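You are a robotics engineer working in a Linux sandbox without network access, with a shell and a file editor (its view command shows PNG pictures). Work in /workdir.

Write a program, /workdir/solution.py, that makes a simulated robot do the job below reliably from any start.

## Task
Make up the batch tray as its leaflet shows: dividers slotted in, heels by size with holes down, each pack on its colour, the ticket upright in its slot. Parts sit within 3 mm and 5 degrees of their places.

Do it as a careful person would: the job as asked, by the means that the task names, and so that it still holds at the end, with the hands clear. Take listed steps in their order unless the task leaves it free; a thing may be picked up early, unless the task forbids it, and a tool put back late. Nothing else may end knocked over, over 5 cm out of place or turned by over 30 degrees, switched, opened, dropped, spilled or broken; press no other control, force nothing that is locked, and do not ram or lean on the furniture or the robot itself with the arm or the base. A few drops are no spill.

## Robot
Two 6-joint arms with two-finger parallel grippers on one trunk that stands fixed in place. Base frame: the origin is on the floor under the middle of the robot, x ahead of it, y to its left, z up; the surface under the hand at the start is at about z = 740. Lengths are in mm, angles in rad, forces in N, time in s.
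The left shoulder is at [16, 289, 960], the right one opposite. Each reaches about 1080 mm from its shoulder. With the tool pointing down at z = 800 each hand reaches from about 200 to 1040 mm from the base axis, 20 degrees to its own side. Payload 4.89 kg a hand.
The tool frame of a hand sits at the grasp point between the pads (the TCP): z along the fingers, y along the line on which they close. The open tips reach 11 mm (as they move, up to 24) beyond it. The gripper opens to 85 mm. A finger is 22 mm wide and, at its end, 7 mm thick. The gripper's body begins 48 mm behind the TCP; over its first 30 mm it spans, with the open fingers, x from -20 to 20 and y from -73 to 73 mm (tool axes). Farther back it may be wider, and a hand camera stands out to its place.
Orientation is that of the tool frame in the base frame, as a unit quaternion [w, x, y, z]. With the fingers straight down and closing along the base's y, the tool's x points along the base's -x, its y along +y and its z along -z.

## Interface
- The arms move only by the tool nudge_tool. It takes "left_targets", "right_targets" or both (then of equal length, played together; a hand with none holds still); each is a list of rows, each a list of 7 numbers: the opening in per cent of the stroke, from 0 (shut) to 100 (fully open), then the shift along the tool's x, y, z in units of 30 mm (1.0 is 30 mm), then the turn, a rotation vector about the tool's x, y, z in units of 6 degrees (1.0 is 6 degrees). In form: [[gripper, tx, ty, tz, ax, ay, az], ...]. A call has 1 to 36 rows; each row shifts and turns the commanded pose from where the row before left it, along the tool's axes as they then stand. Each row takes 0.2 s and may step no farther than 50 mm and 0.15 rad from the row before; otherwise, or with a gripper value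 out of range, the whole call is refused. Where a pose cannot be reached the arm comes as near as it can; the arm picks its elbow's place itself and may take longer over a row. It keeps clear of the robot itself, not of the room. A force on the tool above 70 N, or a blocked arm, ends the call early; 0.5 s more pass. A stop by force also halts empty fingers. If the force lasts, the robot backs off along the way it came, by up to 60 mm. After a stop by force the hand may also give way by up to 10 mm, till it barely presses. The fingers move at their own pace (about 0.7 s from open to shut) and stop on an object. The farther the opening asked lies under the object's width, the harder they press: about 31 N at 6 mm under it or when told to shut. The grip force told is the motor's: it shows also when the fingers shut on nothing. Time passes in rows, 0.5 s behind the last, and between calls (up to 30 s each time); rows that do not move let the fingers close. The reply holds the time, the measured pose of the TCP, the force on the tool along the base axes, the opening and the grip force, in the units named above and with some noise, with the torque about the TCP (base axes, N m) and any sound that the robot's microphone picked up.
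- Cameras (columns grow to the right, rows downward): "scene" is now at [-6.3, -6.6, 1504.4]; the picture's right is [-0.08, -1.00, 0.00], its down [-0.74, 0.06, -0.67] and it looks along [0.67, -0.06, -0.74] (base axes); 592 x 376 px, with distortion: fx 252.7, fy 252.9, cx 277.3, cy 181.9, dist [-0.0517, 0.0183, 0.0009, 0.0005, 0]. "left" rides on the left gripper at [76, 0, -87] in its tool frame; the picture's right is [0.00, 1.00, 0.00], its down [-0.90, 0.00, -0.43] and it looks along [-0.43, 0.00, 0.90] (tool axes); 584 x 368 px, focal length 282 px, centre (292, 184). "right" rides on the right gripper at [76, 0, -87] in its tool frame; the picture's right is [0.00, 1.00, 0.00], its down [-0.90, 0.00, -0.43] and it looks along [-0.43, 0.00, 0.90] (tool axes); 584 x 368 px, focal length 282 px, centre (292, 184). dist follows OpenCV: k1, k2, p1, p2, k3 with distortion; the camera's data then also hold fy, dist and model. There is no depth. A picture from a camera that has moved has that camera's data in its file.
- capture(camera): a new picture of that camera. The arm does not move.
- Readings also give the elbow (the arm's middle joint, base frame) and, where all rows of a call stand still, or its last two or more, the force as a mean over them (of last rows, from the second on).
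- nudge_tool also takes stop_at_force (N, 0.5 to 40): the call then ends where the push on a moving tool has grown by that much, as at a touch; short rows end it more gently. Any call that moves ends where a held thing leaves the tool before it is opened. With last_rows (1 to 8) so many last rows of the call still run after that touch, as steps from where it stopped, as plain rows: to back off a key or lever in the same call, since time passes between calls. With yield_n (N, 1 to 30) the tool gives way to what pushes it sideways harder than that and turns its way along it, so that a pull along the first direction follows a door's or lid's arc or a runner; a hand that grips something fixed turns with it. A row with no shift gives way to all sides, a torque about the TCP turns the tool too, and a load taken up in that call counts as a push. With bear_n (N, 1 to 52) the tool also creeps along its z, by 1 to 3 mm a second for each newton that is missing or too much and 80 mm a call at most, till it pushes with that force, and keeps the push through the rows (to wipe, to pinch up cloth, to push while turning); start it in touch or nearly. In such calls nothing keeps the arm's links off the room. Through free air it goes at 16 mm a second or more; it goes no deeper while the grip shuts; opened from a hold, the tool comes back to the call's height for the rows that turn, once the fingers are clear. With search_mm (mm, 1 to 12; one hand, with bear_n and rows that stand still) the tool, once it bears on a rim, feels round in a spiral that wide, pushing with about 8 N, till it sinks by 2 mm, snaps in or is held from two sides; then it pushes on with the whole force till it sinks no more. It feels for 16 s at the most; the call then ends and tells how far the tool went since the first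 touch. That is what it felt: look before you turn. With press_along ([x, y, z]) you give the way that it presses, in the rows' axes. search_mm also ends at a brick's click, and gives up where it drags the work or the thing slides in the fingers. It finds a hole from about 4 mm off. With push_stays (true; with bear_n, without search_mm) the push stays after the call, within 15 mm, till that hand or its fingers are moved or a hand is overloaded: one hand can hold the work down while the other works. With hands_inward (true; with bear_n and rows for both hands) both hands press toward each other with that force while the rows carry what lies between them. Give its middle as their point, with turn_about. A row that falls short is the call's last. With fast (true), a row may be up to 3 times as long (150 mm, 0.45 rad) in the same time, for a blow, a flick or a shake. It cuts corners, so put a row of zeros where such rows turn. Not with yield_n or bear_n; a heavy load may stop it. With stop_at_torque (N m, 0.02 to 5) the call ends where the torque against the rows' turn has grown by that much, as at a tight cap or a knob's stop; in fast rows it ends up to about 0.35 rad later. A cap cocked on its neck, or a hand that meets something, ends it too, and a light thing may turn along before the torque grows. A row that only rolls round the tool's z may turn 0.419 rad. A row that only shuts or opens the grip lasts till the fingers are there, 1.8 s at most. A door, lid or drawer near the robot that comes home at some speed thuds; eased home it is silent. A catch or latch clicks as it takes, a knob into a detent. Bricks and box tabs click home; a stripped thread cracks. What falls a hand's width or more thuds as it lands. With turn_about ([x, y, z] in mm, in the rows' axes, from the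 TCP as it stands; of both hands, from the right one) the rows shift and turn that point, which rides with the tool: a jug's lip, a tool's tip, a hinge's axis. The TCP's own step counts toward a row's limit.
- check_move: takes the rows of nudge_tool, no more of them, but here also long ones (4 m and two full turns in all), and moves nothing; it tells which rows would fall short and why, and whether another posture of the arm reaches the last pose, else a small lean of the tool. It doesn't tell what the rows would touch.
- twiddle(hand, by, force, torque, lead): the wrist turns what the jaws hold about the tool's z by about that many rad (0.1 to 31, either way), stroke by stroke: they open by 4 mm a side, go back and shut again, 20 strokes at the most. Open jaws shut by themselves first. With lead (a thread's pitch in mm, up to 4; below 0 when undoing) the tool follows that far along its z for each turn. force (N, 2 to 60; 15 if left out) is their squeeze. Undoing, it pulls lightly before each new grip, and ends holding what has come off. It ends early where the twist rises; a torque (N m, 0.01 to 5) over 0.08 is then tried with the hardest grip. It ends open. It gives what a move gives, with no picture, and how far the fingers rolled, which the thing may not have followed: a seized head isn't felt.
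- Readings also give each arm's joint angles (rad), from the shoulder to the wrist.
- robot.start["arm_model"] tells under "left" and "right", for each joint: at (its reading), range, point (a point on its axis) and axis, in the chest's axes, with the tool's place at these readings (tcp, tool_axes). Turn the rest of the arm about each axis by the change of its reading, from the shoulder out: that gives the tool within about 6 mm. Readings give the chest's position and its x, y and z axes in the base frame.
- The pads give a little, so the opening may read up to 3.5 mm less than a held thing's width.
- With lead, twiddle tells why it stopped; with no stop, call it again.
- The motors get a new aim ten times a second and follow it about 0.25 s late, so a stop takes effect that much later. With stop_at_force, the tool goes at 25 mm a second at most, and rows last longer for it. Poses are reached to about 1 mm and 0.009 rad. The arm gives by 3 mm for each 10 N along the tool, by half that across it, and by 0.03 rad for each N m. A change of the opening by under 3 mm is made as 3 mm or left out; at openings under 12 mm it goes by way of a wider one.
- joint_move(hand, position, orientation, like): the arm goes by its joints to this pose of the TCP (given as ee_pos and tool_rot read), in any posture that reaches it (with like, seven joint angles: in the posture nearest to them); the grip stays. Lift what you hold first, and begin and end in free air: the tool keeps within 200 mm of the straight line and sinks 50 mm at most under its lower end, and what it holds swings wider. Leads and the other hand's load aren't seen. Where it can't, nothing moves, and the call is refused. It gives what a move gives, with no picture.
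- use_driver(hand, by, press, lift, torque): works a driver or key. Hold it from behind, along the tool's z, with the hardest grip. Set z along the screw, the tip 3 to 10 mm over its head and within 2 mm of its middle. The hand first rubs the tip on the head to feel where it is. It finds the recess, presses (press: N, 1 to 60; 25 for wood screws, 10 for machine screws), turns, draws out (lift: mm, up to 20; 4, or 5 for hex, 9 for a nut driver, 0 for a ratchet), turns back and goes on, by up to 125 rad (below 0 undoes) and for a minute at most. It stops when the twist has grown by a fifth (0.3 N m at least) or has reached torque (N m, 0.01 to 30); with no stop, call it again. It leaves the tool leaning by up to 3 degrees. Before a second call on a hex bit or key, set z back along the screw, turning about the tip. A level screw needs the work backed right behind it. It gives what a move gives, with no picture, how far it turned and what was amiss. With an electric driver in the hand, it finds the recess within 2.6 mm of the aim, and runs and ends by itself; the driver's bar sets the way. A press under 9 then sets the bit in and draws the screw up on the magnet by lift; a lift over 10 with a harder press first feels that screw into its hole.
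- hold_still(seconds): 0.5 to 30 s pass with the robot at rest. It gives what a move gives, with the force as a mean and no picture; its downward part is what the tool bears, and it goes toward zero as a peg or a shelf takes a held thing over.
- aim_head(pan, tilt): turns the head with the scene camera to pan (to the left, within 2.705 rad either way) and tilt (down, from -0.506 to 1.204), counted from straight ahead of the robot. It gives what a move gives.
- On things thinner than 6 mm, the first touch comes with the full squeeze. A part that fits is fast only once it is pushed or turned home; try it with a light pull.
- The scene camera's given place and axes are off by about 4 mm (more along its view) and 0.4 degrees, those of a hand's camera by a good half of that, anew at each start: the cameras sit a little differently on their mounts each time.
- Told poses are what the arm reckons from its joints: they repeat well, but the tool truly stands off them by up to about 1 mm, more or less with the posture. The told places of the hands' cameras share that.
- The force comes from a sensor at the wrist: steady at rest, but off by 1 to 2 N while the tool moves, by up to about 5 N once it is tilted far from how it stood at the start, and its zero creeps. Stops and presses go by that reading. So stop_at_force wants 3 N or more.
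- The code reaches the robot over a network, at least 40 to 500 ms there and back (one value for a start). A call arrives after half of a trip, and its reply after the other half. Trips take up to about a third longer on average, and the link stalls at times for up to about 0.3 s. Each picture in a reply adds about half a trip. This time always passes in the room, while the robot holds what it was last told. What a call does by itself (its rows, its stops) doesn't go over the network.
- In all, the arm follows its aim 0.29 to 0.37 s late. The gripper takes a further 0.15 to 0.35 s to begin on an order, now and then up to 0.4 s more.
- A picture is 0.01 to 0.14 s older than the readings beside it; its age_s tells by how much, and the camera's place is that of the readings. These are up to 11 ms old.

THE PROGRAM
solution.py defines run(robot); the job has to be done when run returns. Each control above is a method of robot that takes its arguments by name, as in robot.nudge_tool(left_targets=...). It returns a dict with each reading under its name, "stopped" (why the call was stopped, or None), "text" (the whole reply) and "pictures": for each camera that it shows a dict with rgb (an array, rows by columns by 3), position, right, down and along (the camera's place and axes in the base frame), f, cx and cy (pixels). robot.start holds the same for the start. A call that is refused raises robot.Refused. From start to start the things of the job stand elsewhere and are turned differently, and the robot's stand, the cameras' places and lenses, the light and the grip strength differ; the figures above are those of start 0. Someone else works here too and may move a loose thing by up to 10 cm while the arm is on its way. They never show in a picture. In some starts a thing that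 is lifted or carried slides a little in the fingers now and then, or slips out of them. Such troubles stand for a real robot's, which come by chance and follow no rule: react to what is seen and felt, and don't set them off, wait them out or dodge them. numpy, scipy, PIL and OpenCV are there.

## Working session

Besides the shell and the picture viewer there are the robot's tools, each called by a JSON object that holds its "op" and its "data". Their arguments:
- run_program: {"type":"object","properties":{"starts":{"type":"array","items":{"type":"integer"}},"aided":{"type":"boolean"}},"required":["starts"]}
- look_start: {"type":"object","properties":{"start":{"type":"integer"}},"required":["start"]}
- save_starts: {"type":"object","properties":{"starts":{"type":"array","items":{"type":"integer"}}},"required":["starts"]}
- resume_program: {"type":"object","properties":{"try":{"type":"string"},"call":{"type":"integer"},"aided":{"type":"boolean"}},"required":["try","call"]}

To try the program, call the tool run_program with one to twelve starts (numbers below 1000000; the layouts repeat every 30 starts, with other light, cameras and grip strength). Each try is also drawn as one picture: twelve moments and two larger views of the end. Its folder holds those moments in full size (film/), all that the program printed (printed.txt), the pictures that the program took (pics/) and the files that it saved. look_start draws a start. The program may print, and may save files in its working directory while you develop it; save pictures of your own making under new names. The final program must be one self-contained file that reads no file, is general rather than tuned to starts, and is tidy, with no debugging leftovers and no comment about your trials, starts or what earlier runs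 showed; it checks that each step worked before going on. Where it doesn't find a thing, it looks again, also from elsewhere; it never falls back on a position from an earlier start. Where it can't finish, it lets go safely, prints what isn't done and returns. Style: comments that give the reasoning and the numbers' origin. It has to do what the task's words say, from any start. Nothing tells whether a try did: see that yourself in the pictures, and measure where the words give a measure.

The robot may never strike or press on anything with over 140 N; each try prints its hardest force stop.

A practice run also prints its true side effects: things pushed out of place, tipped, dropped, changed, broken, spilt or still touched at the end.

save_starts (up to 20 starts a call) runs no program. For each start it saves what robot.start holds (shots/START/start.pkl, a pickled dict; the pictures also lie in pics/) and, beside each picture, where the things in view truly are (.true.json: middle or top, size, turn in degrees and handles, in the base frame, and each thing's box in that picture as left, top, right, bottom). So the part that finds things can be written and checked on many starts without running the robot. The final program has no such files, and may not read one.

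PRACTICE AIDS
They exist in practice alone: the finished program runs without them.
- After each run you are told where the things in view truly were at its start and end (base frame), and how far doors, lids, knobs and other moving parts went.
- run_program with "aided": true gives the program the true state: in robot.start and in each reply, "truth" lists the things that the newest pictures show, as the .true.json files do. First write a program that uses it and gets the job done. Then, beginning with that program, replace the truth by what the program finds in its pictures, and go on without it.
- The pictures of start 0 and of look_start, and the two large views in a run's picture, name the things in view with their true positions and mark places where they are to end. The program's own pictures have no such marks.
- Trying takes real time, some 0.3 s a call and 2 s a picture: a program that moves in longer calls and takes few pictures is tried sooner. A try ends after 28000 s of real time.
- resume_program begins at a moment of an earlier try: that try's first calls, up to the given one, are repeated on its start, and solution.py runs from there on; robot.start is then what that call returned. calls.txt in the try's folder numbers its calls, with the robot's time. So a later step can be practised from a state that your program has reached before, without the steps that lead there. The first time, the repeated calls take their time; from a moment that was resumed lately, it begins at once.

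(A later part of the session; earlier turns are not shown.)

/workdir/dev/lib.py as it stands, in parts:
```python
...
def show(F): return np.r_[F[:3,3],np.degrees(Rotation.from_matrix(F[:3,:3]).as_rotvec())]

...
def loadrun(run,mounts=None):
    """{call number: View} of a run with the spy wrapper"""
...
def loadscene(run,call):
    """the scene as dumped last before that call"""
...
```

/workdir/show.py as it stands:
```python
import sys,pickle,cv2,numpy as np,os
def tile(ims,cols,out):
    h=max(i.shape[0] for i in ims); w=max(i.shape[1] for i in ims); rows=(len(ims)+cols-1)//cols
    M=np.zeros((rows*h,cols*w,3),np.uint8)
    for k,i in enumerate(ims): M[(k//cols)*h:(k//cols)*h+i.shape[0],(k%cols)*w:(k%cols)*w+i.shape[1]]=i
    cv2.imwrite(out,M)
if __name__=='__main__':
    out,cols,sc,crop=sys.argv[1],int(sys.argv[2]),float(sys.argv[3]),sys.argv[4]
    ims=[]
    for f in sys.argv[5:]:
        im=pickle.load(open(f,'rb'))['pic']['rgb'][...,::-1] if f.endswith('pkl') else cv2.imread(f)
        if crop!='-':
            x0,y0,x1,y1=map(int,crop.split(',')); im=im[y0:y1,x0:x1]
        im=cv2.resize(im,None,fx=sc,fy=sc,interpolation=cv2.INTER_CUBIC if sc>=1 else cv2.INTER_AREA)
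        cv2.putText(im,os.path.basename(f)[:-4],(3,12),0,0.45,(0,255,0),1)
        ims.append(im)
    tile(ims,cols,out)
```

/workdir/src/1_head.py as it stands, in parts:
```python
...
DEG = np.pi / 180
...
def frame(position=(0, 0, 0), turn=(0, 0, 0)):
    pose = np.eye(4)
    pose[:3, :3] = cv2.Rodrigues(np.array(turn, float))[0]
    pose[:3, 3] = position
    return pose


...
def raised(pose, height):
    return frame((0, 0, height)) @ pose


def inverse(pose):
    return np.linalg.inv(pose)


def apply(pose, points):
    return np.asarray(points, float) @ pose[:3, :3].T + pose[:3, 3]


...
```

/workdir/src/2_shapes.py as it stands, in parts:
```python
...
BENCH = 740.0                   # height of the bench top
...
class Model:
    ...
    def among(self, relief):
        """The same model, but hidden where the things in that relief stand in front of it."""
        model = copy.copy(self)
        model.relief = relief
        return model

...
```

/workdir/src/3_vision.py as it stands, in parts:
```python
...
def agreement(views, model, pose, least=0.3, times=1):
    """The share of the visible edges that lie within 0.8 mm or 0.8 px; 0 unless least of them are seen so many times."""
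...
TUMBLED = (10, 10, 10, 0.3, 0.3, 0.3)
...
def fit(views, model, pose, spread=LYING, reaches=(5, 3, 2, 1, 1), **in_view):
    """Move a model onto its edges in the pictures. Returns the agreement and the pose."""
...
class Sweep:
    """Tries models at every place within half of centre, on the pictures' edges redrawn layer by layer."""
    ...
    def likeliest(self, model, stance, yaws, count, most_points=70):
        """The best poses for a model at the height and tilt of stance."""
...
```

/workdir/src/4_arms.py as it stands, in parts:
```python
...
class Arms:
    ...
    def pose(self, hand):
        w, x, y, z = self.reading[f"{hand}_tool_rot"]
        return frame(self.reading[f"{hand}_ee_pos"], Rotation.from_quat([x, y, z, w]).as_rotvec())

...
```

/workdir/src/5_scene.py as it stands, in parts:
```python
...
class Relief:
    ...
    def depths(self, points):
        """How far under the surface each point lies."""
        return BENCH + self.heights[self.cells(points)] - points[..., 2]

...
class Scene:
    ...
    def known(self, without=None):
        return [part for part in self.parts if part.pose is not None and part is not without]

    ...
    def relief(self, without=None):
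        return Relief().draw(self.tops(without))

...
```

```bash
cd /workdir && sed -n 331,700p src/7_job.py
```

```text
        def tilted(way, back, inside, slope):
            end = frame((way * (half - back), 0, depth), (0, way * slope, 0))
            return seat @ end @ frame((-way * half, 0, -inside)) @ hold

        way = min((1, -1), key=lambda way: Posture(hand, tilted(way, short, -over, slope)).stretch)
        arms.move(hand, tilted(way, short, -over, slope), step=6.0, turn=0.03)
        left = self.feel(hand, tilted(way, short, inside, slope))
        log('  end in', round(left, 1), arms.reading[hand + '_ft_force'])  #DEV
        # The ticket's slot is a funnel, where it may rub; on the rim it would have stopped the whole way short.
        if left > (inside - 2 if kind is TICKET else 4):
            return None
        inside -= left if left > 2 else 0
        arms.move(hand, tilted(way, -short, inside, slope), step=0.6, stop_at_force=3)
        wall = way * offset(tilted(way, 0, inside, slope) @ inverse(hold), arms.aim[hand] @ inverse(hold))[0]
        log('  at wall', bool(arms.reading['stopped']), round(wall, 1), arms.reading[hand + '_ft_force'])  #DEV
        seat = seat @ frame((way * (wall - (2.0 if kind is TICKET else 0.7)), 0, 0))
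        arms.move(hand, tilted(way, 0, inside, 0), step=1.5, turn=0.015, stop_at_force=8)
        log('  level', bool(arms.reading['stopped']), arms.reading[hand + '_ft_force'], arms.reading[hand + '_ft_torque'])  #DEV
        return seat

    def lower(self, part, plan):
        """Carry a held part to its goal and down. Returns its pose, or None if it does not get there."""
        arms, scene, hand, grasp, kind = self.arms, self.scene, plan.hand, plan.grasp, part.kind
        goal = plan.goal
        self.carry(part, hand, grasp, raised(goal, BENCH + RIM + clearance(kind) - goal[2, 3]) @ grasp.hold)
        if scene.over_tray(goal):
            place, view = inverse(scene.tray) @ goal, arms.view(hand)
            view.hide(apply(arms.pose(hand) @ inverse(grasp.hold), kind.body), margin=8)
            log('  held', true_error(arms, kind, arms.pose(hand) @ inverse(grasp.hold)))  #DEV
            if not self.follow_tray([view]):
                return None
            goal = scene.tray @ place
        tool = goal @ grasp.hold
        if kind.faces and any(within(scene.tray @ place, goal, NEAR_ENOUGH) for place in PLACES[kind]):
            seat = self.slot_in(hand, kind, grasp.hold, goal)
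            tool = None if seat is None else seat @ grasp.hold
        else:
            arms.move(hand, raised(tool, arms.aim[hand][2, 3] - tool[2, 3]), step=10.0)
        if tool is None:
            arrived = False
        elif kind.family in ("heel", "pack"):
            fall = Planner(scene, part).fall(grasp, tool)
            # A heel that falls the last few millimetres lands a fifth of that toward its heavy back.
            drift = goal[:3, 0] * fall / 5 * (kind.family == "heel")
            left = self.feel(hand, frame(-drift) @ raised(tool, fall))
            log('  down: fall', round(fall, 1), 'left', round(left, 1))  #DEV
            arrived = left + fall < 13      # it may have sunk in the fingers, but on a divider it would stop 22 mm up
        else:
            left = self.feel(hand, raised(tool, -8), force=6, slow=12) - 8      # it may have slid up in the fingers
            log('  seated', round(left, 1), arms.reading[hand + '_ft_force'])  #DEV
            # A divider may catch part way down. The ticket may have sunk in the fingers, but outside its slot it would stop 16 mm up.
            arrived = left < (10 if kind is TICKET else 2.5) or not scene.over_tray(goal)
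        if arrived:
            return goal
        arms.move(hand, raised(arms.aim[hand], RIM), step=6.0)
        return None

    def deliver(self, part, plan):
        """Put a held part down. One that does not go in has slid in the fingers: it is put aside to be gripped anew."""
        pose = first = self.lower(part, plan)
        if pose is None:
            aside = [(0, part.home)] if part.home is not None else []
            aside += [(20 + distance(place, plan.goal) / 50, place) for place in self.scene.resting_places(part)
                      if not (self.tray_lost and self.scene.over_tray(place))]
            plan = Planner(self.scene, part).onward(plan.hand, plan.grasp, aside)
            pose = self.lower(part, plan) if plan else None
            if pose is None:
                raise Trouble(f"the {part.kind} could not be put down")
            print(f"The {part.kind} did not go in and is put aside.")
        self.arms.let_go(plan.hand, RELEASE if part.kind.family in ("heel", "pack") else 14.0)
        self.withdraw(plan.hand)
        if first is None or not is_level(pose):
            part.lose((pose @ part.kind.middle)[:3, 3])
        else:
            self.check(part, plan.hand, pose)

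    def drag(self, part, plan, place):
        """Slide a part under the finger tips, which press on it with 4 N."""
        arms, hand = self.arms, plan.hand
        tool = self.hover_over(part, plan)
        self.approach(hand, tool, plan.grasp.width)
        arms.move(hand, raised(tool, 14))
        left = self.feel(hand, raised(tool, -4), force=3.0)
        start = arms.aim[hand]
        end = self.scene.tray @ place @ inverse(part.pose) @ start
        # The ticket has far to go, and a faster hand needs a harder push to stay in touch.
        pace, push = (4, 10) if part.kind is CARD and is_level(part.pose) else (1, 4)
        arms.move(hand, *pace * [start], start, end, end, step=2.0 * pace, turn=0.03 * pace,
                  bear_n=push, press_along=(-start[2, :3]).tolist())
        log('  slide: left', round(left, 1), showd(end, arms.pose(hand)), arms.reading[hand + '_ft_force'])  #DEV
        arms.move(hand, raised(arms.aim[hand], 10), step=4.0)

    def shift(self, part, plan, place):
        """Slide a pack between the fingers: first at its present height, so that an end comes off a divider."""
        arms, hand, middle = self.arms, plan.hand, part.kind.middle
        pose, goal = self.seize(part, plan), self.scene.tray @ place
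        now, then = (pose @ middle)[:3, 3], (goal @ middle)[:3, 3]
        over = flat(*then[:2], now[2] + 1, yaw_of(goal) - yaw_of(pose)) @ frame(-now) @ pose
        arms.move(hand, raised(arms.aim[hand], 1), over @ plan.grasp.hold, step=2.0, turn=0.03, stop_at_force=10)
        left = self.feel(hand, goal @ plan.grasp.hold)
        log('  slide: left', round(left, 1), arms.reading[hand + '_ft_force'])  #DEV
        arms.let_go(hand, RELEASE)

    def slide(self, part, plan):
        place, part.slides = inverse(self.scene.tray) @ plan.goal, part.slides + 1
        (self.shift if part.kind.family == "pack" else self.drag)(part, plan, place)
        self.withdraw(plan.hand)
        self.check(part, plan.hand, self.scene.tray @ place)

    # ---- a ticket that has fallen on its face

    def scooping_place(self, card, goals):
        """The best place at the edge that the robot confirms, since the hand comes in low and near the trunk."""
        for hand in HANDS:
            self.park(hand)
        for place, onward in itertools.islice(CardPlanner(self.scene, card).scoops(goals), 60):
            start = hovering(raised(scooping(place, onward.grasp), -SCOOP_DROP))
            if self.arms.reaches(onward.hand, self.overhead(onward.hand, start), start, scooping(place, onward.grasp)):
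                return place, onward
        raise Trouble("there is no place to take the fallen ticket")

    def scoop(self, card, plan):
        """Reach under the ticket's overhanging top, tip it up and grip it."""
        arms, hand = self.arms, plan.hand
        tool = scooping(card.pose, plan.grasp)
        low = raised(tool, -SCOOP_DROP)
        self.park(OTHER[hand])
        self.travel(hand, hovering(low))
        self.approach(hand, low, SCOOP_OPENING)
        there = self.feel(hand, low) < 2
        log('  under', there, showd(low, arms.pose(hand)))  #DEV
        if there:
            arms.move(hand, tool, step=4.0)
        if not (there and arms.shut_on(hand, plan.grasp.width)):
            arms.grip(hand, SCOOP_OPENING)
            self.withdraw(hand)
            raise Trouble("the fingers did not get under the ticket")
        arms.move(hand, raised(tool, 20), step=6.0)

    def shove(self, card, plan):
        """Push a ticket that lies aslant by its edge. The finger tips would only skid on its slope."""
        hand, tool = plan.hand, self.hover_over(card, plan)
        card.shunned.append(tool)       # so that a push that does nothing is not tried twice
        self.approach(hand, tool, 0)
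        if self.feel(hand, tool, force=3.0) < 3:
            self.arms.move(hand, plan.goal @ plan.grasp.hold, step=3.0, stop_at_force=4)
        log('  shove', showd(plan.goal @ plan.grasp.hold, self.arms.pose(hand)), self.arms.reading[hand + '_ft_force'])  #DEV
        self.withdraw(hand)
        self.tray_lost = True       # it slides at less than the least force that a stop can be set to

    def rescue(self, part, goals):
        """It cannot be pinched off the bench. So it is slid part way over the front edge and taken by its faces there."""
        card = Part(CARD)
        card.pose, card.shunned = part.pose @ flat(0, 0, 0, np.pi * (part.pose[2, 1] < 0)) @ inverse(TICKET_ON_CARD), part.shunned
        part.lose(card.pose[:3, 3])
        # On the bench its corners come out up to 3 mm off; the lowest thing for it to rest on is 8 mm high.
        height = apply(card.pose, CARD.body)[:, 2].max() - BENCH
        level, part.slides = height < 6, part.slides + 1
        if level:
            card.pose = flat(*card.pose[:2, 3], BENCH, yaw_of(card.pose))
        # Off the stand's foot it is slid, and off anything higher it is pushed; every third try goes the other way.
        elif (height > 17) == bool(part.slides % 3) and (plan := CardPlanner(self.scene, card).shove()):
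            log('  leg shove', plan.hand, round(plan.price, 1), show(card.pose), '->', show(plan.goal))  #DEV
            return self.shove(card, plan)
        place, onward = self.scooping_place(card, goals)
        log('  rescue at', show(place), onward.hand, onward.price, show(onward.grasp.hold))  #DEV
        for _ in range(MOST_TRIES):
            planner = CardPlanner(self.scene, card)
            if level and within(place, card.pose, (8, 8 * DEG)) and planner.can_scoop(card.pose, onward, spare=2.5):
                self.scoop(card, onward)
                return self.deliver(part, onward)
            plan = planner.toward(place, 230 if level else 48)
            if not plan:
                break
            log('  leg', plan.hand, round(plan.price, 1), show(card.pose), '->', show(plan.goal))  #DEV
            part.lose(plan.goal[:3, 3])
            if not level:       # it comes down on the way, and has to be looked for
                self.drag(card, plan, inverse(self.scene.tray) @ plan.goal)
                return self.withdraw(plan.hand)
            self.slide(card, plan)
        raise Trouble("the fallen ticket could not be slid to the bench's edge")

    # ---- the steps

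    def advance(self, part, places):
        """Do whatever brings a part nearer to one of its places."""
        kind, planner = part.kind, Planner(self.scene, part)
        dump(self, part)  #DEV
        goals = [(0, self.scene.tray @ place) for place in places]
        goal = goals[0][1]
        log(f'{kind} t={self.arms.reading["clock"]} at', show(part.pose), 'off', showd(goal, part.pose))  #DEV
        in_its_cell = distance(part.pose, goal) < 25 and abs(wrap(yaw_of(part.pose) - yaw_of(goal))) < 50 * DEG
        slides = kind.family == "pack" or kind.family == "heel" and is_level(part.pose)
        slide = planner.slide(goal) if slides and in_its_cell else None
        # A slide is the gentler correction; where three have not done it, the part is lifted out again.
        if slide and part.slides < 3:
            return self.slide(part, slide)
        plan = planner.move(goals)
        if not plan or plan.price > 30:
            stopovers = [(price + 10, place) for price, place in planner.stopovers(goals)]
            options = [plan, planner.move(stopovers)]
            if kind.family == "divider" and kind.model(part.pose) is not kind.upright:
                options.append(planner.relay(goals + [(20, part.home)] + stopovers))
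            plan = min(filter(None, options), key=lambda plan: plan.price, default=None)
        if not plan and kind is TICKET and kind.model(part.pose) is not kind.upright:
            return self.rescue(part, goals)
        if not plan and not kind.faces and kind.model(part.pose) is kind.upright and (slide := slide or planner.make_room()):
            log('  make room', showd(part.pose, slide.goal))  #DEV
            return self.slide(part, slide)
        if not plan and kind.all_round:
            plan = planner.righting()
        if not plan:
            part.lose((part.pose @ kind.middle)[:3, 3])
            raise Cornered(f"there is no way to take the {kind}")
        log(f'  plan {type(plan).__name__} {plan.hand} price {plan.price:.1f} grasp {plan.grasp.price:.1f} to', show(inverse(self.scene.tray) @ plan.goal)[[0, 1, 2, 5]])  #DEV
        self.take(part, plan)
        if isinstance(plan, Relay):
            self.hand_over(part, plan)
            plan = plan.onward
        self.deliver(part, plan)

    def set_down(self, hand):
        """After trouble: lower whatever a hand still holds until it touches, and let go. Returns where."""
        if self.arms.load[hand]:
            with contextlib.suppress(Dropped):
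                self.feel(hand, raised(self.arms.aim[hand], BENCH - self.arms.aim[hand][2, 3]))
            point = self.arms.pose(hand)[:3, 3]
            self.arms.let_go(hand, 8.0)
            self.withdraw(hand)
            return point
        return None

    def in_place(self, part, places, limits):
        return part.pose is not None and any(within(self.scene.tray @ place, part.pose, limits) for place in places)

    def bring(self, part, places):
        """Work at a part until it is seen in one of places, which are given in the tray's frame."""
        for attempt in range(MOST_TRIES + 1):
            if self.tray_lost:
                self.find_tray()
            if part.pose is None:
                self.find(part)
            if self.in_place(part, places, NEAR_ENOUGH if attempt < 4 else STILL_GOOD):
                log('  DONE', part.kind, showd(self.scene.tray @ places[0], part.pose)[[0, 1, 5]])  #DEV
                return
            if attempt < MOST_TRIES:
                try:
                    self.advance(part, places)
                except Trouble as trouble:
                    print(f"Trying again, as {trouble}.")
                    log('TROUBLE', trouble)  #DEV
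                    for point in [getattr(trouble, "point", None)] + [self.set_down(hand) for hand in HANDS]:
                        if point is not None:
                            part.lose(point)
                    # The leaflet leaves the order of two like parts free, and the other may be what is in the way.
                    for twin, its_places in self.undone[1:2] if isinstance(trouble, Cornered) else ():
                        if twin.kind is part.kind and twin is not part:
                            self.bring(twin, its_places)
        raise Trouble(f"the {part.kind} would not go into its place")

    def steps(self):
        """The leaflet's order: each part with its places. A plate that is the same at both ends has two."""
        steps = []
        for kind, places in PLACES.items():
            parts = [part for part in self.scene.parts if part.kind is kind]
            if kind.family == "heel":       # either heel of a pair may go into either cell
                def price(part, place):
                    plan = Planner(self.scene, part).move([(0, self.scene.tray @ place)])
                    return plan.price if plan else 100
                parts = min(parts, parts[::-1], key=lambda parts: sum(map(price, parts, places)))
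            share = len(places) // len(parts)
            steps += [(part, places[share * index:share * (index + 1)]) for index, part in enumerate(parts)]
        return steps

    def work(self):
        self.set_up()
        steps = self.steps()
        self.undone = list(steps)
        for _ in range(3):
            while self.undone:
                self.bring(*self.undone[0])
                self.undone.pop(0)
            self.inspect()
            self.undone = [step for step in steps if not self.in_place(*step, STILL_GOOD)]
            log('FINAL', [str(part.kind) for part, _ in self.undone], np.array([min(np.linalg.norm(offset(self.scene.tray @ place, part.pose)[:3]) for place in places) for part, places in steps if part.pose is not None]).round(1))  #DEV
            if not self.undone:
                return
        raise Trouble("the last inspection keeps finding parts out of place")

    def clear_hands(self):
        for hand in HANDS:
            with contextlib.suppress(Trouble):
                self.set_down(hand)
            with contextlib.suppress(Trouble):
                self.park(hand)


def within(place, pose, limits):
    miss = offset(place, pose)
    return np.linalg.norm(miss[:3]) < limits[0] and np.linalg.norm(miss[3:]) < limits[1]


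def run(robot):
    job = Job(robot)
    try:
        job.work()
        print("The tray is made up, and every part was seen in its place.")
    except Trouble as trouble:
        undone = "everything" if job.undone is None else ", ".join(str(part.kind) for part, _ in job.undone)
        print(f"Stopped, as {trouble}. Not done: {undone or 'the last inspection'}.")
        log('FAILED', trouble)  #DEV
    job.clear_hands()
    log('END', job.arms.reading['clock'])  #DEV
```

```bash
cd /workdir && tail -40 runs/040_start146/log.txt | cut -c1-200; ls runs/040_start146 | head -50; cat t32.py; cat dev/crop.py; cat dev/lib.py
```

```text
  #276 picture right
  #278 picture left
  #279 picture right
  #281 picture left
  #282 picture right
  upright medium heel 0.37 [625.26 156.66 746.     0.     0.   -61.77]
  tumbled 0.53 [ 683.86   86.43  758.73   22.24  -24.91 -171.44]
  #285 picture left
  #287 picture left
  #289 picture left
  upright medium heel 0.24 [684.69  87.68 746.     0.     0.     0.78]
  tumbled 0.55 [794.35 -11.38 772.31 -28.84  35.67 -95.71]
  #292 picture left
  #293 picture right
  #295 picture left
  #296 picture right
  #298 picture left
  #299 picture right
  upright medium heel 0.38 [ 588.45 -216.55  740.      0.      0.     98.44]
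  tumbled 0.54 [609.1   12.63 783.49 -24.06  21.74  86.64]
  #302 picture left
  #304 picture left
  #306 picture left
  upright medium heel 0.27 [607.61 133.6  746.     0.     0.    -1.42]
  tumbled 0.55 [618.86  64.56 759.13 -22.64   2.79  89.46]
  #309 picture left
  #310 picture right
  #312 picture left
  #313 picture right
  #315 picture left
  #316 picture right
  upright medium heel 0.4 [687.41  76.44 746.     0.     0.   -89.83]
  tumbled 0.96 [696.05 -74.25 758.16  23.65 -37.96 112.36]
  #319 picture right
  #321 picture right
  #323 picture right
  upright medium heel 0.29 [ 698.47  -78.69  740.     -0.     -0.   -166.47]
  tumbled 0.67 [ 727.83 -186.22  744.26    8.98   32.16  -88.83]
FAILED the medium heel was not found
END 1052.1
cal.pickle
calls.txt
film
film.png
log.txt
p002.pkl
p003.pkl
p005.pkl
p006.pkl
p008.pkl
p009.pkl
p012.pkl
p014.pkl
p016.pkl
p019.pkl
p021.pkl
p023.pkl
p025.pkl
p031.pkl
p040.pkl
p042.pkl
p048.pkl
p057.pkl
p059.pkl
p065.pkl
p074.pkl
p076.pkl
p082.pkl
p091.pkl
p094.pkl
p101.pkl
p103.pkl
p105.pkl
p107.pkl
p113.pkl
p119.pkl
p122.pkl
p129.pkl
p131.pkl
p133.pkl
p135.pkl
p141.pkl
p147.pkl
p150.pkl
p158.pkl
p160.pkl
p167.pkl
p169.pkl
p171.pkl
p174.pkl
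# every local divider search of the given runs: best score at the truth, and best score elsewhere
exec(open('dev/lib.py').read())
import re
for r in sys.argv[1:]:
  for run in sorted(glob.glob('runs/'+r)):
    L=open(run+'/log.txt').read().split('\n'); V=None
    for i,l in enumerate(L):
        if l.startswith('  upright') and 'TROUBLE the part' in ' '.join(L[i-5:i]):
            ks=[int(m.group(1)) for x in L[max(0,i-3):i] if (m:=re.match(r'  #(\d+) picture',x))]
            if os.environ.get("K") and ks[0] not in eval(os.environ["K"]): continue
            sc,part,m=loadscene(run,ks[0]); V=V or loadrun(run,m); kind=part.kind
            views=[V[k] for k in ks]; T=[t for v in views for t in v.truth or [] if all(w in t['name'] for w in str(kind).split()) and 'stand' not in t['name']]
            sw=Sweep(views,part.near[:2],130,kind.half_length+45); t0=time.time()
            s,p=sc.find_tumbled(part,sw); dt=time.time()-t0; txt=''
            if s:
                c=p@kind.middle; t=min(T,key=lambda t:np.linalg.norm(c[:3,3]-t['centre']))
                txt='d %.1f tilt %.0f/%d'%(np.linalg.norm(t['centre']-c[:3,3]),np.degrees(np.arccos(c[2,2])),t['tilt'])
                # with the real one painted out
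                for v in views:
                    v.keep=v.image.copy(); mask=np.zeros(v.free.shape,np.uint8); v.paint(mask,apply(p,kind.body),1,3)
                    v.image=cv2.inpaint(v.image.clip(0,255).astype(np.uint8),mask,3,cv2.INPAINT_TELEA).astype(np.float32)
                s2,p2=sc.find_tumbled(part,Sweep(views,part.near[:2],130,kind.half_length+45))
                txt+='  false %.2f'%s2+(' %s'%show(inverse(sc.tray)@p2).round() if s2 else '')
                for v in views: v.image=v.keep
            print(run[5:],ks[0],kind,'%.2f'%s,txt,'%.0fs'%dt,flush=True)
exec(open('/workdir/dev/lib.py').read())
# usage: crop.py out name halfpx scale run:call,call,...  crops round the true place of the named thing nearest the picture's middle
out,name,h,sc=sys.argv[1],sys.argv[2],int(sys.argv[3]),float(sys.argv[4]); rows=[]
for a in sys.argv[5:]:
    r,ks=a.split(':'); r=glob.glob(f'/workdir/runs/{r}')[0]; ks=[int(k) for k in ks.split(',')]
    scn,part,m=loadscene(r,ks[0]); V=loadrun(r,m); ims=[]
    T=[t for k in ks for t in V[k].truth if all(w in t['name'] for w in (name.split() if name else str(part.kind).split()))]
    ref=part.near if part.pose is None else part.pose[:3,3]
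    T=[t for t in T if all(np.linalg.norm(t['centre'][:2]-p.pose[:2,3])>9 for p in scn.known(without=part))] or T
    t=min(T,key=lambda t:np.linalg.norm(t['centre'][:2]-ref[:2])); print(a,t)
    for k in ks:
        v=V[k]; u=v.project(np.array(t['centre']))[0]
        im=cv2.resize(cv2.getRectSubPix(np.ascontiguousarray(v.rgb[...,::-1]),(2*h,2*h),tuple(map(float,u))),None,fx=sc,fy=sc,interpolation=cv2.INTER_CUBIC)
        cv2.putText(im,f'{r[-3:]}:{k}',(3,14),0,.5,(0,255,0),1); ims.append(im)
    rows.append(np.hstack(ims))
w=max(r.shape[1] for r in rows)
cv2.imwrite(out,np.vstack([np.pad(r,((0,0),(0,w-r.shape[1]),(0,0))) for r in rows]))
import glob,pickle,sys,os,time,json
for _f in sorted(glob.glob('/workdir/src/[0-9]*.py')): exec(compile(open(_f).read(),_f,'exec'))
def log(*a): pass
sys.path.insert(0,'/workdir')
from show import tile
np.set_printoptions(suppress=True,precision=2,linewidth=200)
def toolpose(read,h):
    q=read[h+'_tool_rot']; return frame(read[h+'_ee_pos'],Rotation.from_quat([q[1],q[2],q[3],q[0]]).as_rotvec())
def loadview(f,mounts):
    d=pickle.load(open(f,'rb')); h=d['hand']; v=View(h,d['pic'],mounts[h]); v.hand=h; v.read=d['read']; v.rgb=d['pic']['rgb']; v.name=os.path.basename(f)
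    for k in HANDS:
        T=toolpose(d['read'],k)
        for b in finger_bodies(d['read'][k+'_gripper_width'])+(HAND_BODIES if k!=h else []): v.hide(apply(T,b))
    return v
def overlay(v,items,sc=2,mask=True):
    im=cv2.resize(np.ascontiguousarray(v.rgb[...,::-1]),None,fx=sc,fy=sc,interpolation=cv2.INTER_CUBIC)
    if mask:
        cs,_=cv2.findContours(cv2.resize(v.free,None,fx=sc,fy=sc,interpolation=0),cv2.RETR_LIST,cv2.CHAIN_APPROX_SIMPLE); cv2.drawContours(im,cs,-1,(255,128,0),1)
    for model,pose in items:
        m=Match(v,model,pose,2.5)
        found,clear,scale,keep=m.off,m.clear,m.scale,m.seen
        uv=v.project(apply(pose,model.points[keep]))[0]
        for p,f,c,s in zip(uv,found,clear,scale):
            ok=c>.3 and abs(f)<max(.8,.8*s)
            cv2.circle(im,tuple(int(x) for x in np.round(((p+.5)*sc-.5)*8)),7,(0,200,0) if ok else (255,0,255),-1,cv2.LINE_AA,3)
    cv2.putText(im,v.name,(3,12),0,.45,(0,255,0),1)
    return im
def show(F): return np.r_[F[:3,3],np.degrees(Rotation.from_matrix(F[:3,:3]).as_rotvec())]

def truth_pose(t):
    F=flat(*t['centre'][:2],BENCH,t['yaw']*DEG)
    return F@frame((0,-7,0)) if 'tray' in t['name'] else F

def loadrun(run,mounts=None):
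    """{call number: View} of a run with the spy wrapper"""
    ps=sorted(glob.glob(run+'/p[0-9]*.pkl'),key=lambda f:int(os.path.basename(f)[1:-4]))
    out={}
    js=[(f,json.load(open(f))) for f in sorted(glob.glob(run+'/pics/*.json'),key=lambda f:int(os.path.basename(f).split('_')[0])) if 'true' not in f and not os.path.basename(f).startswith('000_')]
    k=0
    for f in ps:
        d=pickle.load(open(f,'rb')); h=d['hand']
        while not (js[k][0].endswith(h+'.json') and np.allclose(js[k][1].get('position',js[k][1].get('pos')),d['pic']['position'],atol=0.2)): k+=1
        d['pic']['rgb']=cv2.imread(js[k][0][:-5]+'.png')[...,::-1]; png=js[k][0][:-5]+'.png'; k+=1
        v=View(h,d['pic'],np.zeros(6) if mounts is None else mounts[h]); v.read=d['read']; v.rgb=d['pic']['rgb']; v.name=os.path.basename(f); v.truth=d['truth']; v.png=png
        v.tool={k_:toolpose(d['read'],k_) for k_ in HANDS}
        for k_ in HANDS:
            for b in finger_bodies(d['read'][k_+'_gripper_width'])+(HAND_BODIES if k_!=h else []): v.hide(apply(v.tool[k_],b))
        out[int(os.path.basename(f)[1:-4])]=v
    return out
def showd(a,b): return offset(a,b)/[1,1,1,DEG,DEG,DEG]

def loadscene(run,call):
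    """the scene as dumped last before that call"""
    f=max((f for f in glob.glob(run+'/s[0-9]*.pkl') if int(f.split('/s')[-1][:-4])<=call),key=lambda f:int(f.split('/s')[-1][:-4]))
    d=pickle.load(open(f,'rb')); s=Scene(d['tray']); s.rack,s.stand=d['rack'],d['stand']
    if d['sur']:
        s.surroundings=u=Surroundings.__new__(Surroundings); u.cell=4; u.heights,u.edge=d['sur']
        if np.size(u.edge)==2: u.edge=flat(u.edge[1],0,BENCH,-u.edge[0])
        u.brink=u.inland(level_grid(u.ORIGIN + (u.EXTENT - 4) / 2, (u.EXTENT - 4) / 2, 4, BENCH))<-20
    for p,(pose,near,home) in zip(s.parts,d['parts']): p.pose,p.near,p.home=pose,near,home
    return s,s.parts[d['index']],d['mount']
```

```bash
cd /workdir && grep -v picture runs/040_start146/log.txt | tail -40 | cut -c1-160 | head -26; grep -n -B4 'upright medium' runs/040_start146/log.txt | grep picture | head -12; cat t34.py; cat t35.py
```

```text
  upright medium heel 0.37 [686.9   76.45 746.     0.     0.   -88.84]
  tumbled 0.96 [696.24 -73.64 757.47  23.49 -38.16 112.07]
  upright medium heel 0.31 [ 699.06  -78.44  740.     -0.     -0.   -164.52]
  tumbled 0.8 [ 718.07 -212.76  742.81  -20.76   20.74 -108.62]
  found TRUE-est [-114.2  -73.4   -8.1] yaw -127.3 tilt 37
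medium heel t=591.3 at [ 718.07 -212.76  742.81  -20.76   20.74 -108.62] off [-200.12  -16.14   -3.19   -0.31  -35.04  154.91]
  plan Plan right price 24.5 grasp 16.0 to [-119.    0.    6.   -0.]
  look 0.19 [ 0.85  0.91 -0.02] TRUE-est [-115.   -74.4   -7.5] yaw -127.3 tilt 37
TROUBLE the medium heel is not where it should be
  upright medium heel 0.32 [ 725.71 -142.    740.      0.      0.    106.44]
  tumbled 0.57 [695.55 -81.26 758.66  13.68 -19.07 111.56]
  upright medium heel 0.38 [625.12 156.39 746.     0.     0.   -61.71]
  tumbled 0.53 [619.84   4.23 781.13 -20.2   37.82 170.41]
  upright medium heel 0.33 [698.4  139.2  746.     0.     0.   -70.61]
  tumbled 0.62 [ 712.38  146.86  774.39  -64.22    1.98 -166.61]
  upright medium heel 0.34 [ 588.64 -215.65  740.      0.      0.     98.12]
  tumbled 0.53 [609.83  12.91 783.54 -24.76  20.24  85.1 ]
  upright medium heel 0.28 [607.62 133.34 746.     0.     0.    -1.7 ]
  tumbled 0.7 [ 714.72  146.25  771.84  -59.53   10.67 -155.64]
  found TRUE-est [ 68.5 217.5 -18.6] yaw -76.4 tilt 37
medium heel t=778.6 at [ 714.72  146.25  771.84  -59.53   10.67 -155.64] off [158.89 -19.48  25.84  27.14 -39.79  97.66]
  plan Plan left price 17.4 grasp 4.7 to [-119.    0.    6.   -0.]
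  look 0.13 [1.73 0.53 0.02] TRUE-est [ 66.8 216.9 -18.4] yaw -76.4 tilt 37
TROUBLE the medium heel is not where it should be
  upright medium heel 0.26 [632.12  63.19 746.     0.     0.    92.95]
  tumbled 0.64 [606.16 183.92 801.     1.07 -50.64   0.23]
174-  #167 picture right
175-  #169 picture right
176-  #171 picture right
181-  #177 picture left
182-  #178 picture right
183-  #180 picture left
184-  #181 picture right
187-  #184 picture left
188-  #186 picture left
189-  #188 picture left
194-  #194 picture left
195-  #195 picture right
# best fit near the truth by brute force, and what the search gives
exec(open('dev/lib.py').read())
rows=[]
for a in sys.argv[1:]:
    r,ks=a.split(':'); run=glob.glob('runs/'+r)[0]; ks=[int(k) for k in ks.split(',')]
    sc,part,m=loadscene(run,ks[0]); V=loadrun(run,m); views=[V[k] for k in ks]; kind=part.kind; relief=sc.relief(without=part)
    T=[t for v in views for t in v.truth if all(w in t['name'] for w in str(kind).split())]
    t=min(T,key=lambda t:np.linalg.norm(t['centre'][:2]-part.near[:2])); print(t,part.near)
    R=Rotation.random(6000,random_state=1); R=[r for r in R if abs(np.degrees(np.arccos(r.as_matrix()[2,2]))-t['tilt'])<10 and abs(wrap(yaw_of(r.as_matrix())-t['yaw']*DEG))<.3][:60]
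    P=[frame(t['centre'],r.as_rotvec())@inverse(kind.middle) for r in R]
    M=kind.all_round.among(relief)
    s,q=best_fit(views,M,P,spread=TUMBLED,reaches=(6,4,3,2,1,1)); print('near truth',s,show(q@kind.middle),[round(agreement([v],M,q),2) for v in views])
    s2,q2=sc.find_tumbled(part,Sweep(views,part.near[:2],130,kind.half_length+45)); print('search',s2,show(q2@kind.middle),[Match(v,M,q2,2.5).seen.sum() for v in views])
    ims=[]
    for p in (q,q2):
      for v in views:
        u=v.project((p@kind.middle)[:3,3])[0]
        ims.append(cv2.getRectSubPix(overlay(v,[(kind.model(p).among(relief),p)],sc=4),(330,330),tuple(map(float,u*4))))
    rows.append(np.hstack(ims))
cv2.imwrite('v/a.png',np.vstack(rows))
exec(open('dev/lib.py').read())
import inspect
src=open('src/3_vision.py').read()
for a in sys.argv[1:]:
    r,ks=a.split(':'); run=glob.glob('runs/'+r)[0]; ks=[int(k) for k in ks.split(',')]
    sc,part,m=loadscene(run,ks[0]); V=loadrun(run,m); views=[V[k] for k in ks]; kind=part.kind; relief=sc.relief(without=part)
    T=[t for v in views for t in v.truth if all(w in t['name'] for w in str(kind).split())]
    t=min(T,key=lambda t:np.linalg.norm(t['centre'][:2]-part.near[:2]))
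    turns=[(tilt,frame(turn=tilt * DEG * np.array([np.cos(way), np.sin(way), 0]))) for tilt in (66, 84, 104, 126, 148, 171) for way in np.linspace(0, 2 * np.pi, 16 if 50 < tilt < 140 else 8, endpoint=False) if abs(tilt-t['tilt'])<25]
    for lim in (0.9,0.6,0.4):
        exec(src[src.index('class Sweep'):src.index('def yellowness')].replace('< 0.9','< %g'%lim))
        sw=Sweep(views,part.near[:2],130,kind.half_length+45); good=[]
        for (tilt,turn),h in itertools.product(turns,(1,6,10,19)):
            st=turn@inverse(kind.middle); st=raised(st,BENCH+h-apply(st,kind.body)[:,2].min())
            for i,p in enumerate(sw.likeliest(kind.model(turn),st,np.arange(0,360,15)*DEG,count=20,most_points=45)):
                if np.linalg.norm((p@kind.middle)[:3,3]-t['centre'])<15:
                    s,q=fit(views,kind.model(p).among(relief),p,spread=TUMBLED,reaches=(6,4,3,2,1,1))
                    if s>.68: good.append((i,tilt,h,round(s,2)))
        print(a,lim,sorted(good))
```

```bash
cd /workdir && sed -n 168,192p runs/040_start146/log.txt | cut -c1-150; python3 dev/crop.py v/a.png '' 60 3.5 '040*146:167,169,171' '040*146:319,321,323'
```

```text
  #160 picture right
  look 0.99 [-0.03  0.03 -0.02] TRUE-est [ 0.3 -0.6 -0.5] yaw 0.4 tilt 0
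  grip 44.8 of 45.0 opening 63 [0.6, -0.6, 0.7]
  carry lifts [0 0 0 0 0 0 0 0 0 0 0 0 0 0 0]
  EMULATED DROP at row 12
TROUBLE the part has left the fingers
  #167 picture right
  #169 picture right
  #171 picture right
  upright medium heel 0.33 [759.9   72.97 746.     0.     0.    92.5 ]
  tumbled 0.6 [797.84  93.34 772.23  50.84  32.92 117.77]
  #174 picture left
  #175 picture right
  #177 picture left
  #178 picture right
  #180 picture left
  #181 picture right
  upright medium heel 0.41 [612.21 148.86 746.     0.     0.   -77.51]
  tumbled 0.56 [620.01   6.42 781.34 -20.42  31.57 172.75]
  #184 picture left
  #186 picture left
  #188 picture left
  upright medium heel 0.3 [624.74 138.28 746.     0.     0.   -66.32]
  tumbled 0.54 [716.58  -3.7  773.18  32.58  47.35  86.47]
  #191 picture left
040*146:167,169,171 {'name': 'medium bare heel', 'centre': [695.0, -81.0, 766.0], 'size': [53.0, 45.0, 19.0], 'yaw': 123.0, 'tilt': 37, 'foot_top_z': [738.0, 794.0]}
040*146:319,321,323 {'name': 'medium bare heel', 'centre': [695.0, -81.0, 766.0], 'size': [53.0, 45.0, 19.0], 'yaw': 123.0, 'tilt': 37, 'foot_top_z': [738.0, 794.0]}
```

View /workdir/v/a.png

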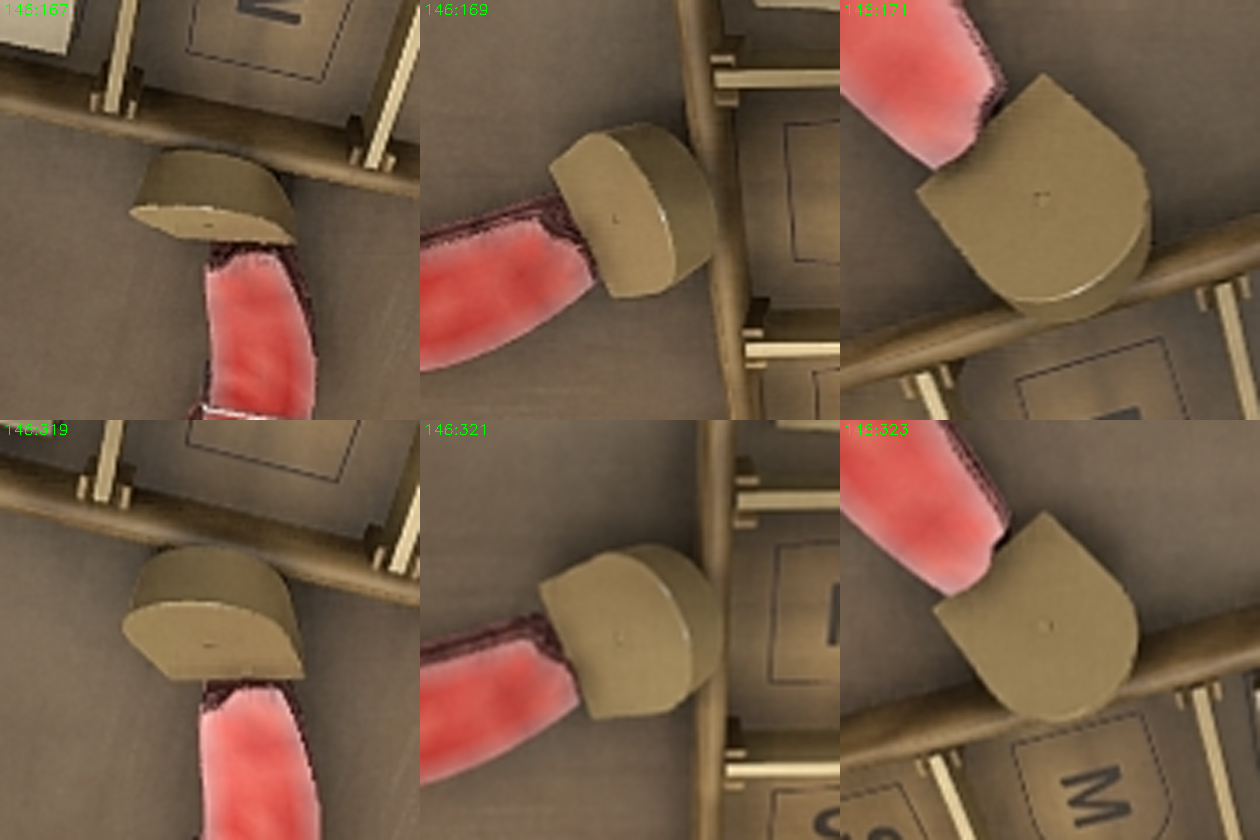

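```bash
cd /workdir && cat > t37.py <<'EOF'
exec(open('dev/lib.py').read())
run='runs/040_start146'
for ks in ([167,169,171],[319,321,323]):
    sc,part,m=loadscene(run,ks[0]); V=loadrun(run,m); views=[V[k] for k in ks]; kind=part.kind; relief=sc.relief(without=part)
    p=frame((696.05,-74.25,758.16),np.array([23.65,-37.96,112.36])*DEG)
    for M in (kind.upright,kind.all_round):
        s,q=fit(views,M.among(relief),p,spread=TUMBLED,reaches=(6,4,3,2,1,1),least=.5,times=2); print(s,show(q),np.degrees(np.arccos(q[2,2])),[round(agreement([v],M.among(relief),q),2) for v in views], relief.depths(apply(q,kind.body)).max(), apply(q,kind.body)[:,2].min())
    centre=(q@kind.middle)[:3,3]; print('near',part.near,centre)
    c=part.near[:2] if ks[0]==167 else centre[:2]
    sw=Sweep(views,c,130,kind.half_length+45); good=[]
    for tilt in (30,48,66):
      for way in np.linspace(0,2*np.pi,16,endpoint=False):
        turn=frame(turn=tilt*DEG*np.array([np.cos(way),np.sin(way),0]))
        for h in (1,10):
            st=turn@inverse(kind.middle); st=raised(st,BENCH+h-apply(st,kind.body)[:,2].min())
            for name,M in (('up',kind.upright),('all',kind.all_round)):
              for i,p in enumerate(sw.likeliest(M,st,np.arange(0,360,15)*DEG,count=20,most_points=45)):
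                if np.linalg.norm((p@kind.middle)[:3,3]-centre)<15:
                    s,q=fit(views,M.among(relief),p,spread=TUMBLED,reaches=(6,4,3,2,1,1))
                    if s>.6: good.append((i,name,tilt,round(way/DEG),h,round(s,2)))
    print(sorted(good))
EOF
python3 t37.py
```

```text
0.9717052117881612 [695.7  -74.99 757.48  23.35 -36.54 112.92] 36.35590724088262 [0.97, 0.99, 0.96] 12.888303239869629 738.6458498915551
0.8422402572229596 [695.73 -75.06 757.48  23.32 -36.48 112.69] 36.325688604408974 [0.73, 0.9, 0.92] 12.89222233521582 738.6651007105689
near [698.  -9. 809.] [695.86 -80.71 765.17]
[(2, 'all', 30, 247, 1, 0.84), (2, 'all', 30, 270, 1, 0.77), (7, 'all', 30, 247, 10, 0.68), (8, 'all', 30, 225, 1, 0.84), (10, 'up', 30, 270, 1, 0.97)]
0.9527582536309452 [695.78 -74.7  757.65  23.28 -36.71 112.67] 36.47438806809422 [0.98, 0.99, 0.89] 12.758465519511901 738.7577806177092
0.0 [695.84 -74.75 757.56  23.25 -36.69 112.63] 36.448592197884004 [0.82, 0.92, 0.85] 12.839166751229413 738.6777336846773
near [721.12 145.9  778.91] [695.93 -80.41 765.24]
[(3, 'all', 30, 247, 1, 0.87), (3, 'all', 30, 270, 1, 0.87), (9, 'all', 30, 247, 10, 0.87), (15, 'up', 30, 225, 1, 0.95), (17, 'all', 30, 225, 1, 0.86), (18, 'up', 30, 247, 1, 0.95), (19, 'all', 30, 225, 10, 0.71), (19, 'up', 30, 270, 1, 0.95)]
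```

```bash
cd /workdir && cat > t37.py <<'EOF'
exec(open('dev/lib.py').read())
run='runs/040_start146'
for ks in ([167,169,171],[319,321,323]):
    sc,part,m=loadscene(run,ks[0]); V=loadrun(run,m); views=[V[k] for k in ks]; kind=part.kind; relief=sc.relief(without=part)
    centre=np.array([695.86,-80.71,765.17])
    taken=[(o.pose@o.kind.middle)[:3,3] for o in sc.known(without=part)]
    c=part.near[:2] if ks[0]==167 else centre[:2]
    sw=Sweep(views,c,130,kind.half_length+45); good=[]
    for tilt in (30,48):
      for way in np.linspace(0,2*np.pi,16,endpoint=False):
        turn=frame(turn=tilt*DEG*np.array([np.cos(way),np.sin(way),0]))
        for h in (1,10):
            st=turn@inverse(kind.middle); st=raised(st,BENCH+h-apply(st,kind.body)[:,2].min())
            for name,M in (('up',kind.upright),('all',kind.all_round)):
              P=sw.likeliest(M,st,np.arange(0,360,15)*DEG,count=60,most_points=45)
              D=[relief.depths(apply(p,kind.body)) for p in P]
              P=[p for p,d in zip(P,D) if np.mean(d>7)<.3 and d.max()>-9 and all(np.linalg.norm((p@kind.middle)[:3,3]-t)>15 for t in taken)]
              for i,p in enumerate(P):
                if np.linalg.norm((p@kind.middle)[:3,3]-centre)<15:
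                    s,q=fit(views,kind.upright.among(relief),p,spread=TUMBLED,reaches=(6,4,3,2,1,1))
                    if s>.6: good.append((i,name,tilt,round(way/DEG),h,round(s,2)))
    print(sorted(good))
EOF
python3 t37.py
```

```text
[(0, 'all', 30, 247, 1, 0.97), (0, 'all', 30, 270, 1, 0.97), (0, 'all', 30, 270, 10, 0.97), (3, 'all', 30, 225, 1, 0.97), (7, 'all', 30, 247, 10, 0.97), (7, 'up', 30, 270, 1, 0.97), (13, 'up', 30, 247, 1, 0.97), (18, 'up', 30, 225, 1, 0.97), (20, 'up', 48, 68, 1, 0.62), (22, 'all', 30, 225, 10, 0.68), (29, 'up', 30, 247, 10, 0.97), (48, 'up', 30, 225, 10, 0.97)]
[(0, 'all', 30, 247, 1, 0.95), (0, 'all', 30, 270, 1, 0.95), (2, 'all', 30, 270, 10, 0.95), (9, 'all', 30, 247, 10, 0.95), (10, 'up', 30, 225, 1, 0.95), (10, 'up', 30, 247, 1, 0.95), (10, 'up', 30, 270, 1, 0.95), (21, 'all', 30, 225, 10, 0.66), (36, 'up', 30, 225, 10, 0.96), (36, 'up', 30, 270, 10, 0.95), (38, 'up', 30, 247, 10, 0.95)]
```

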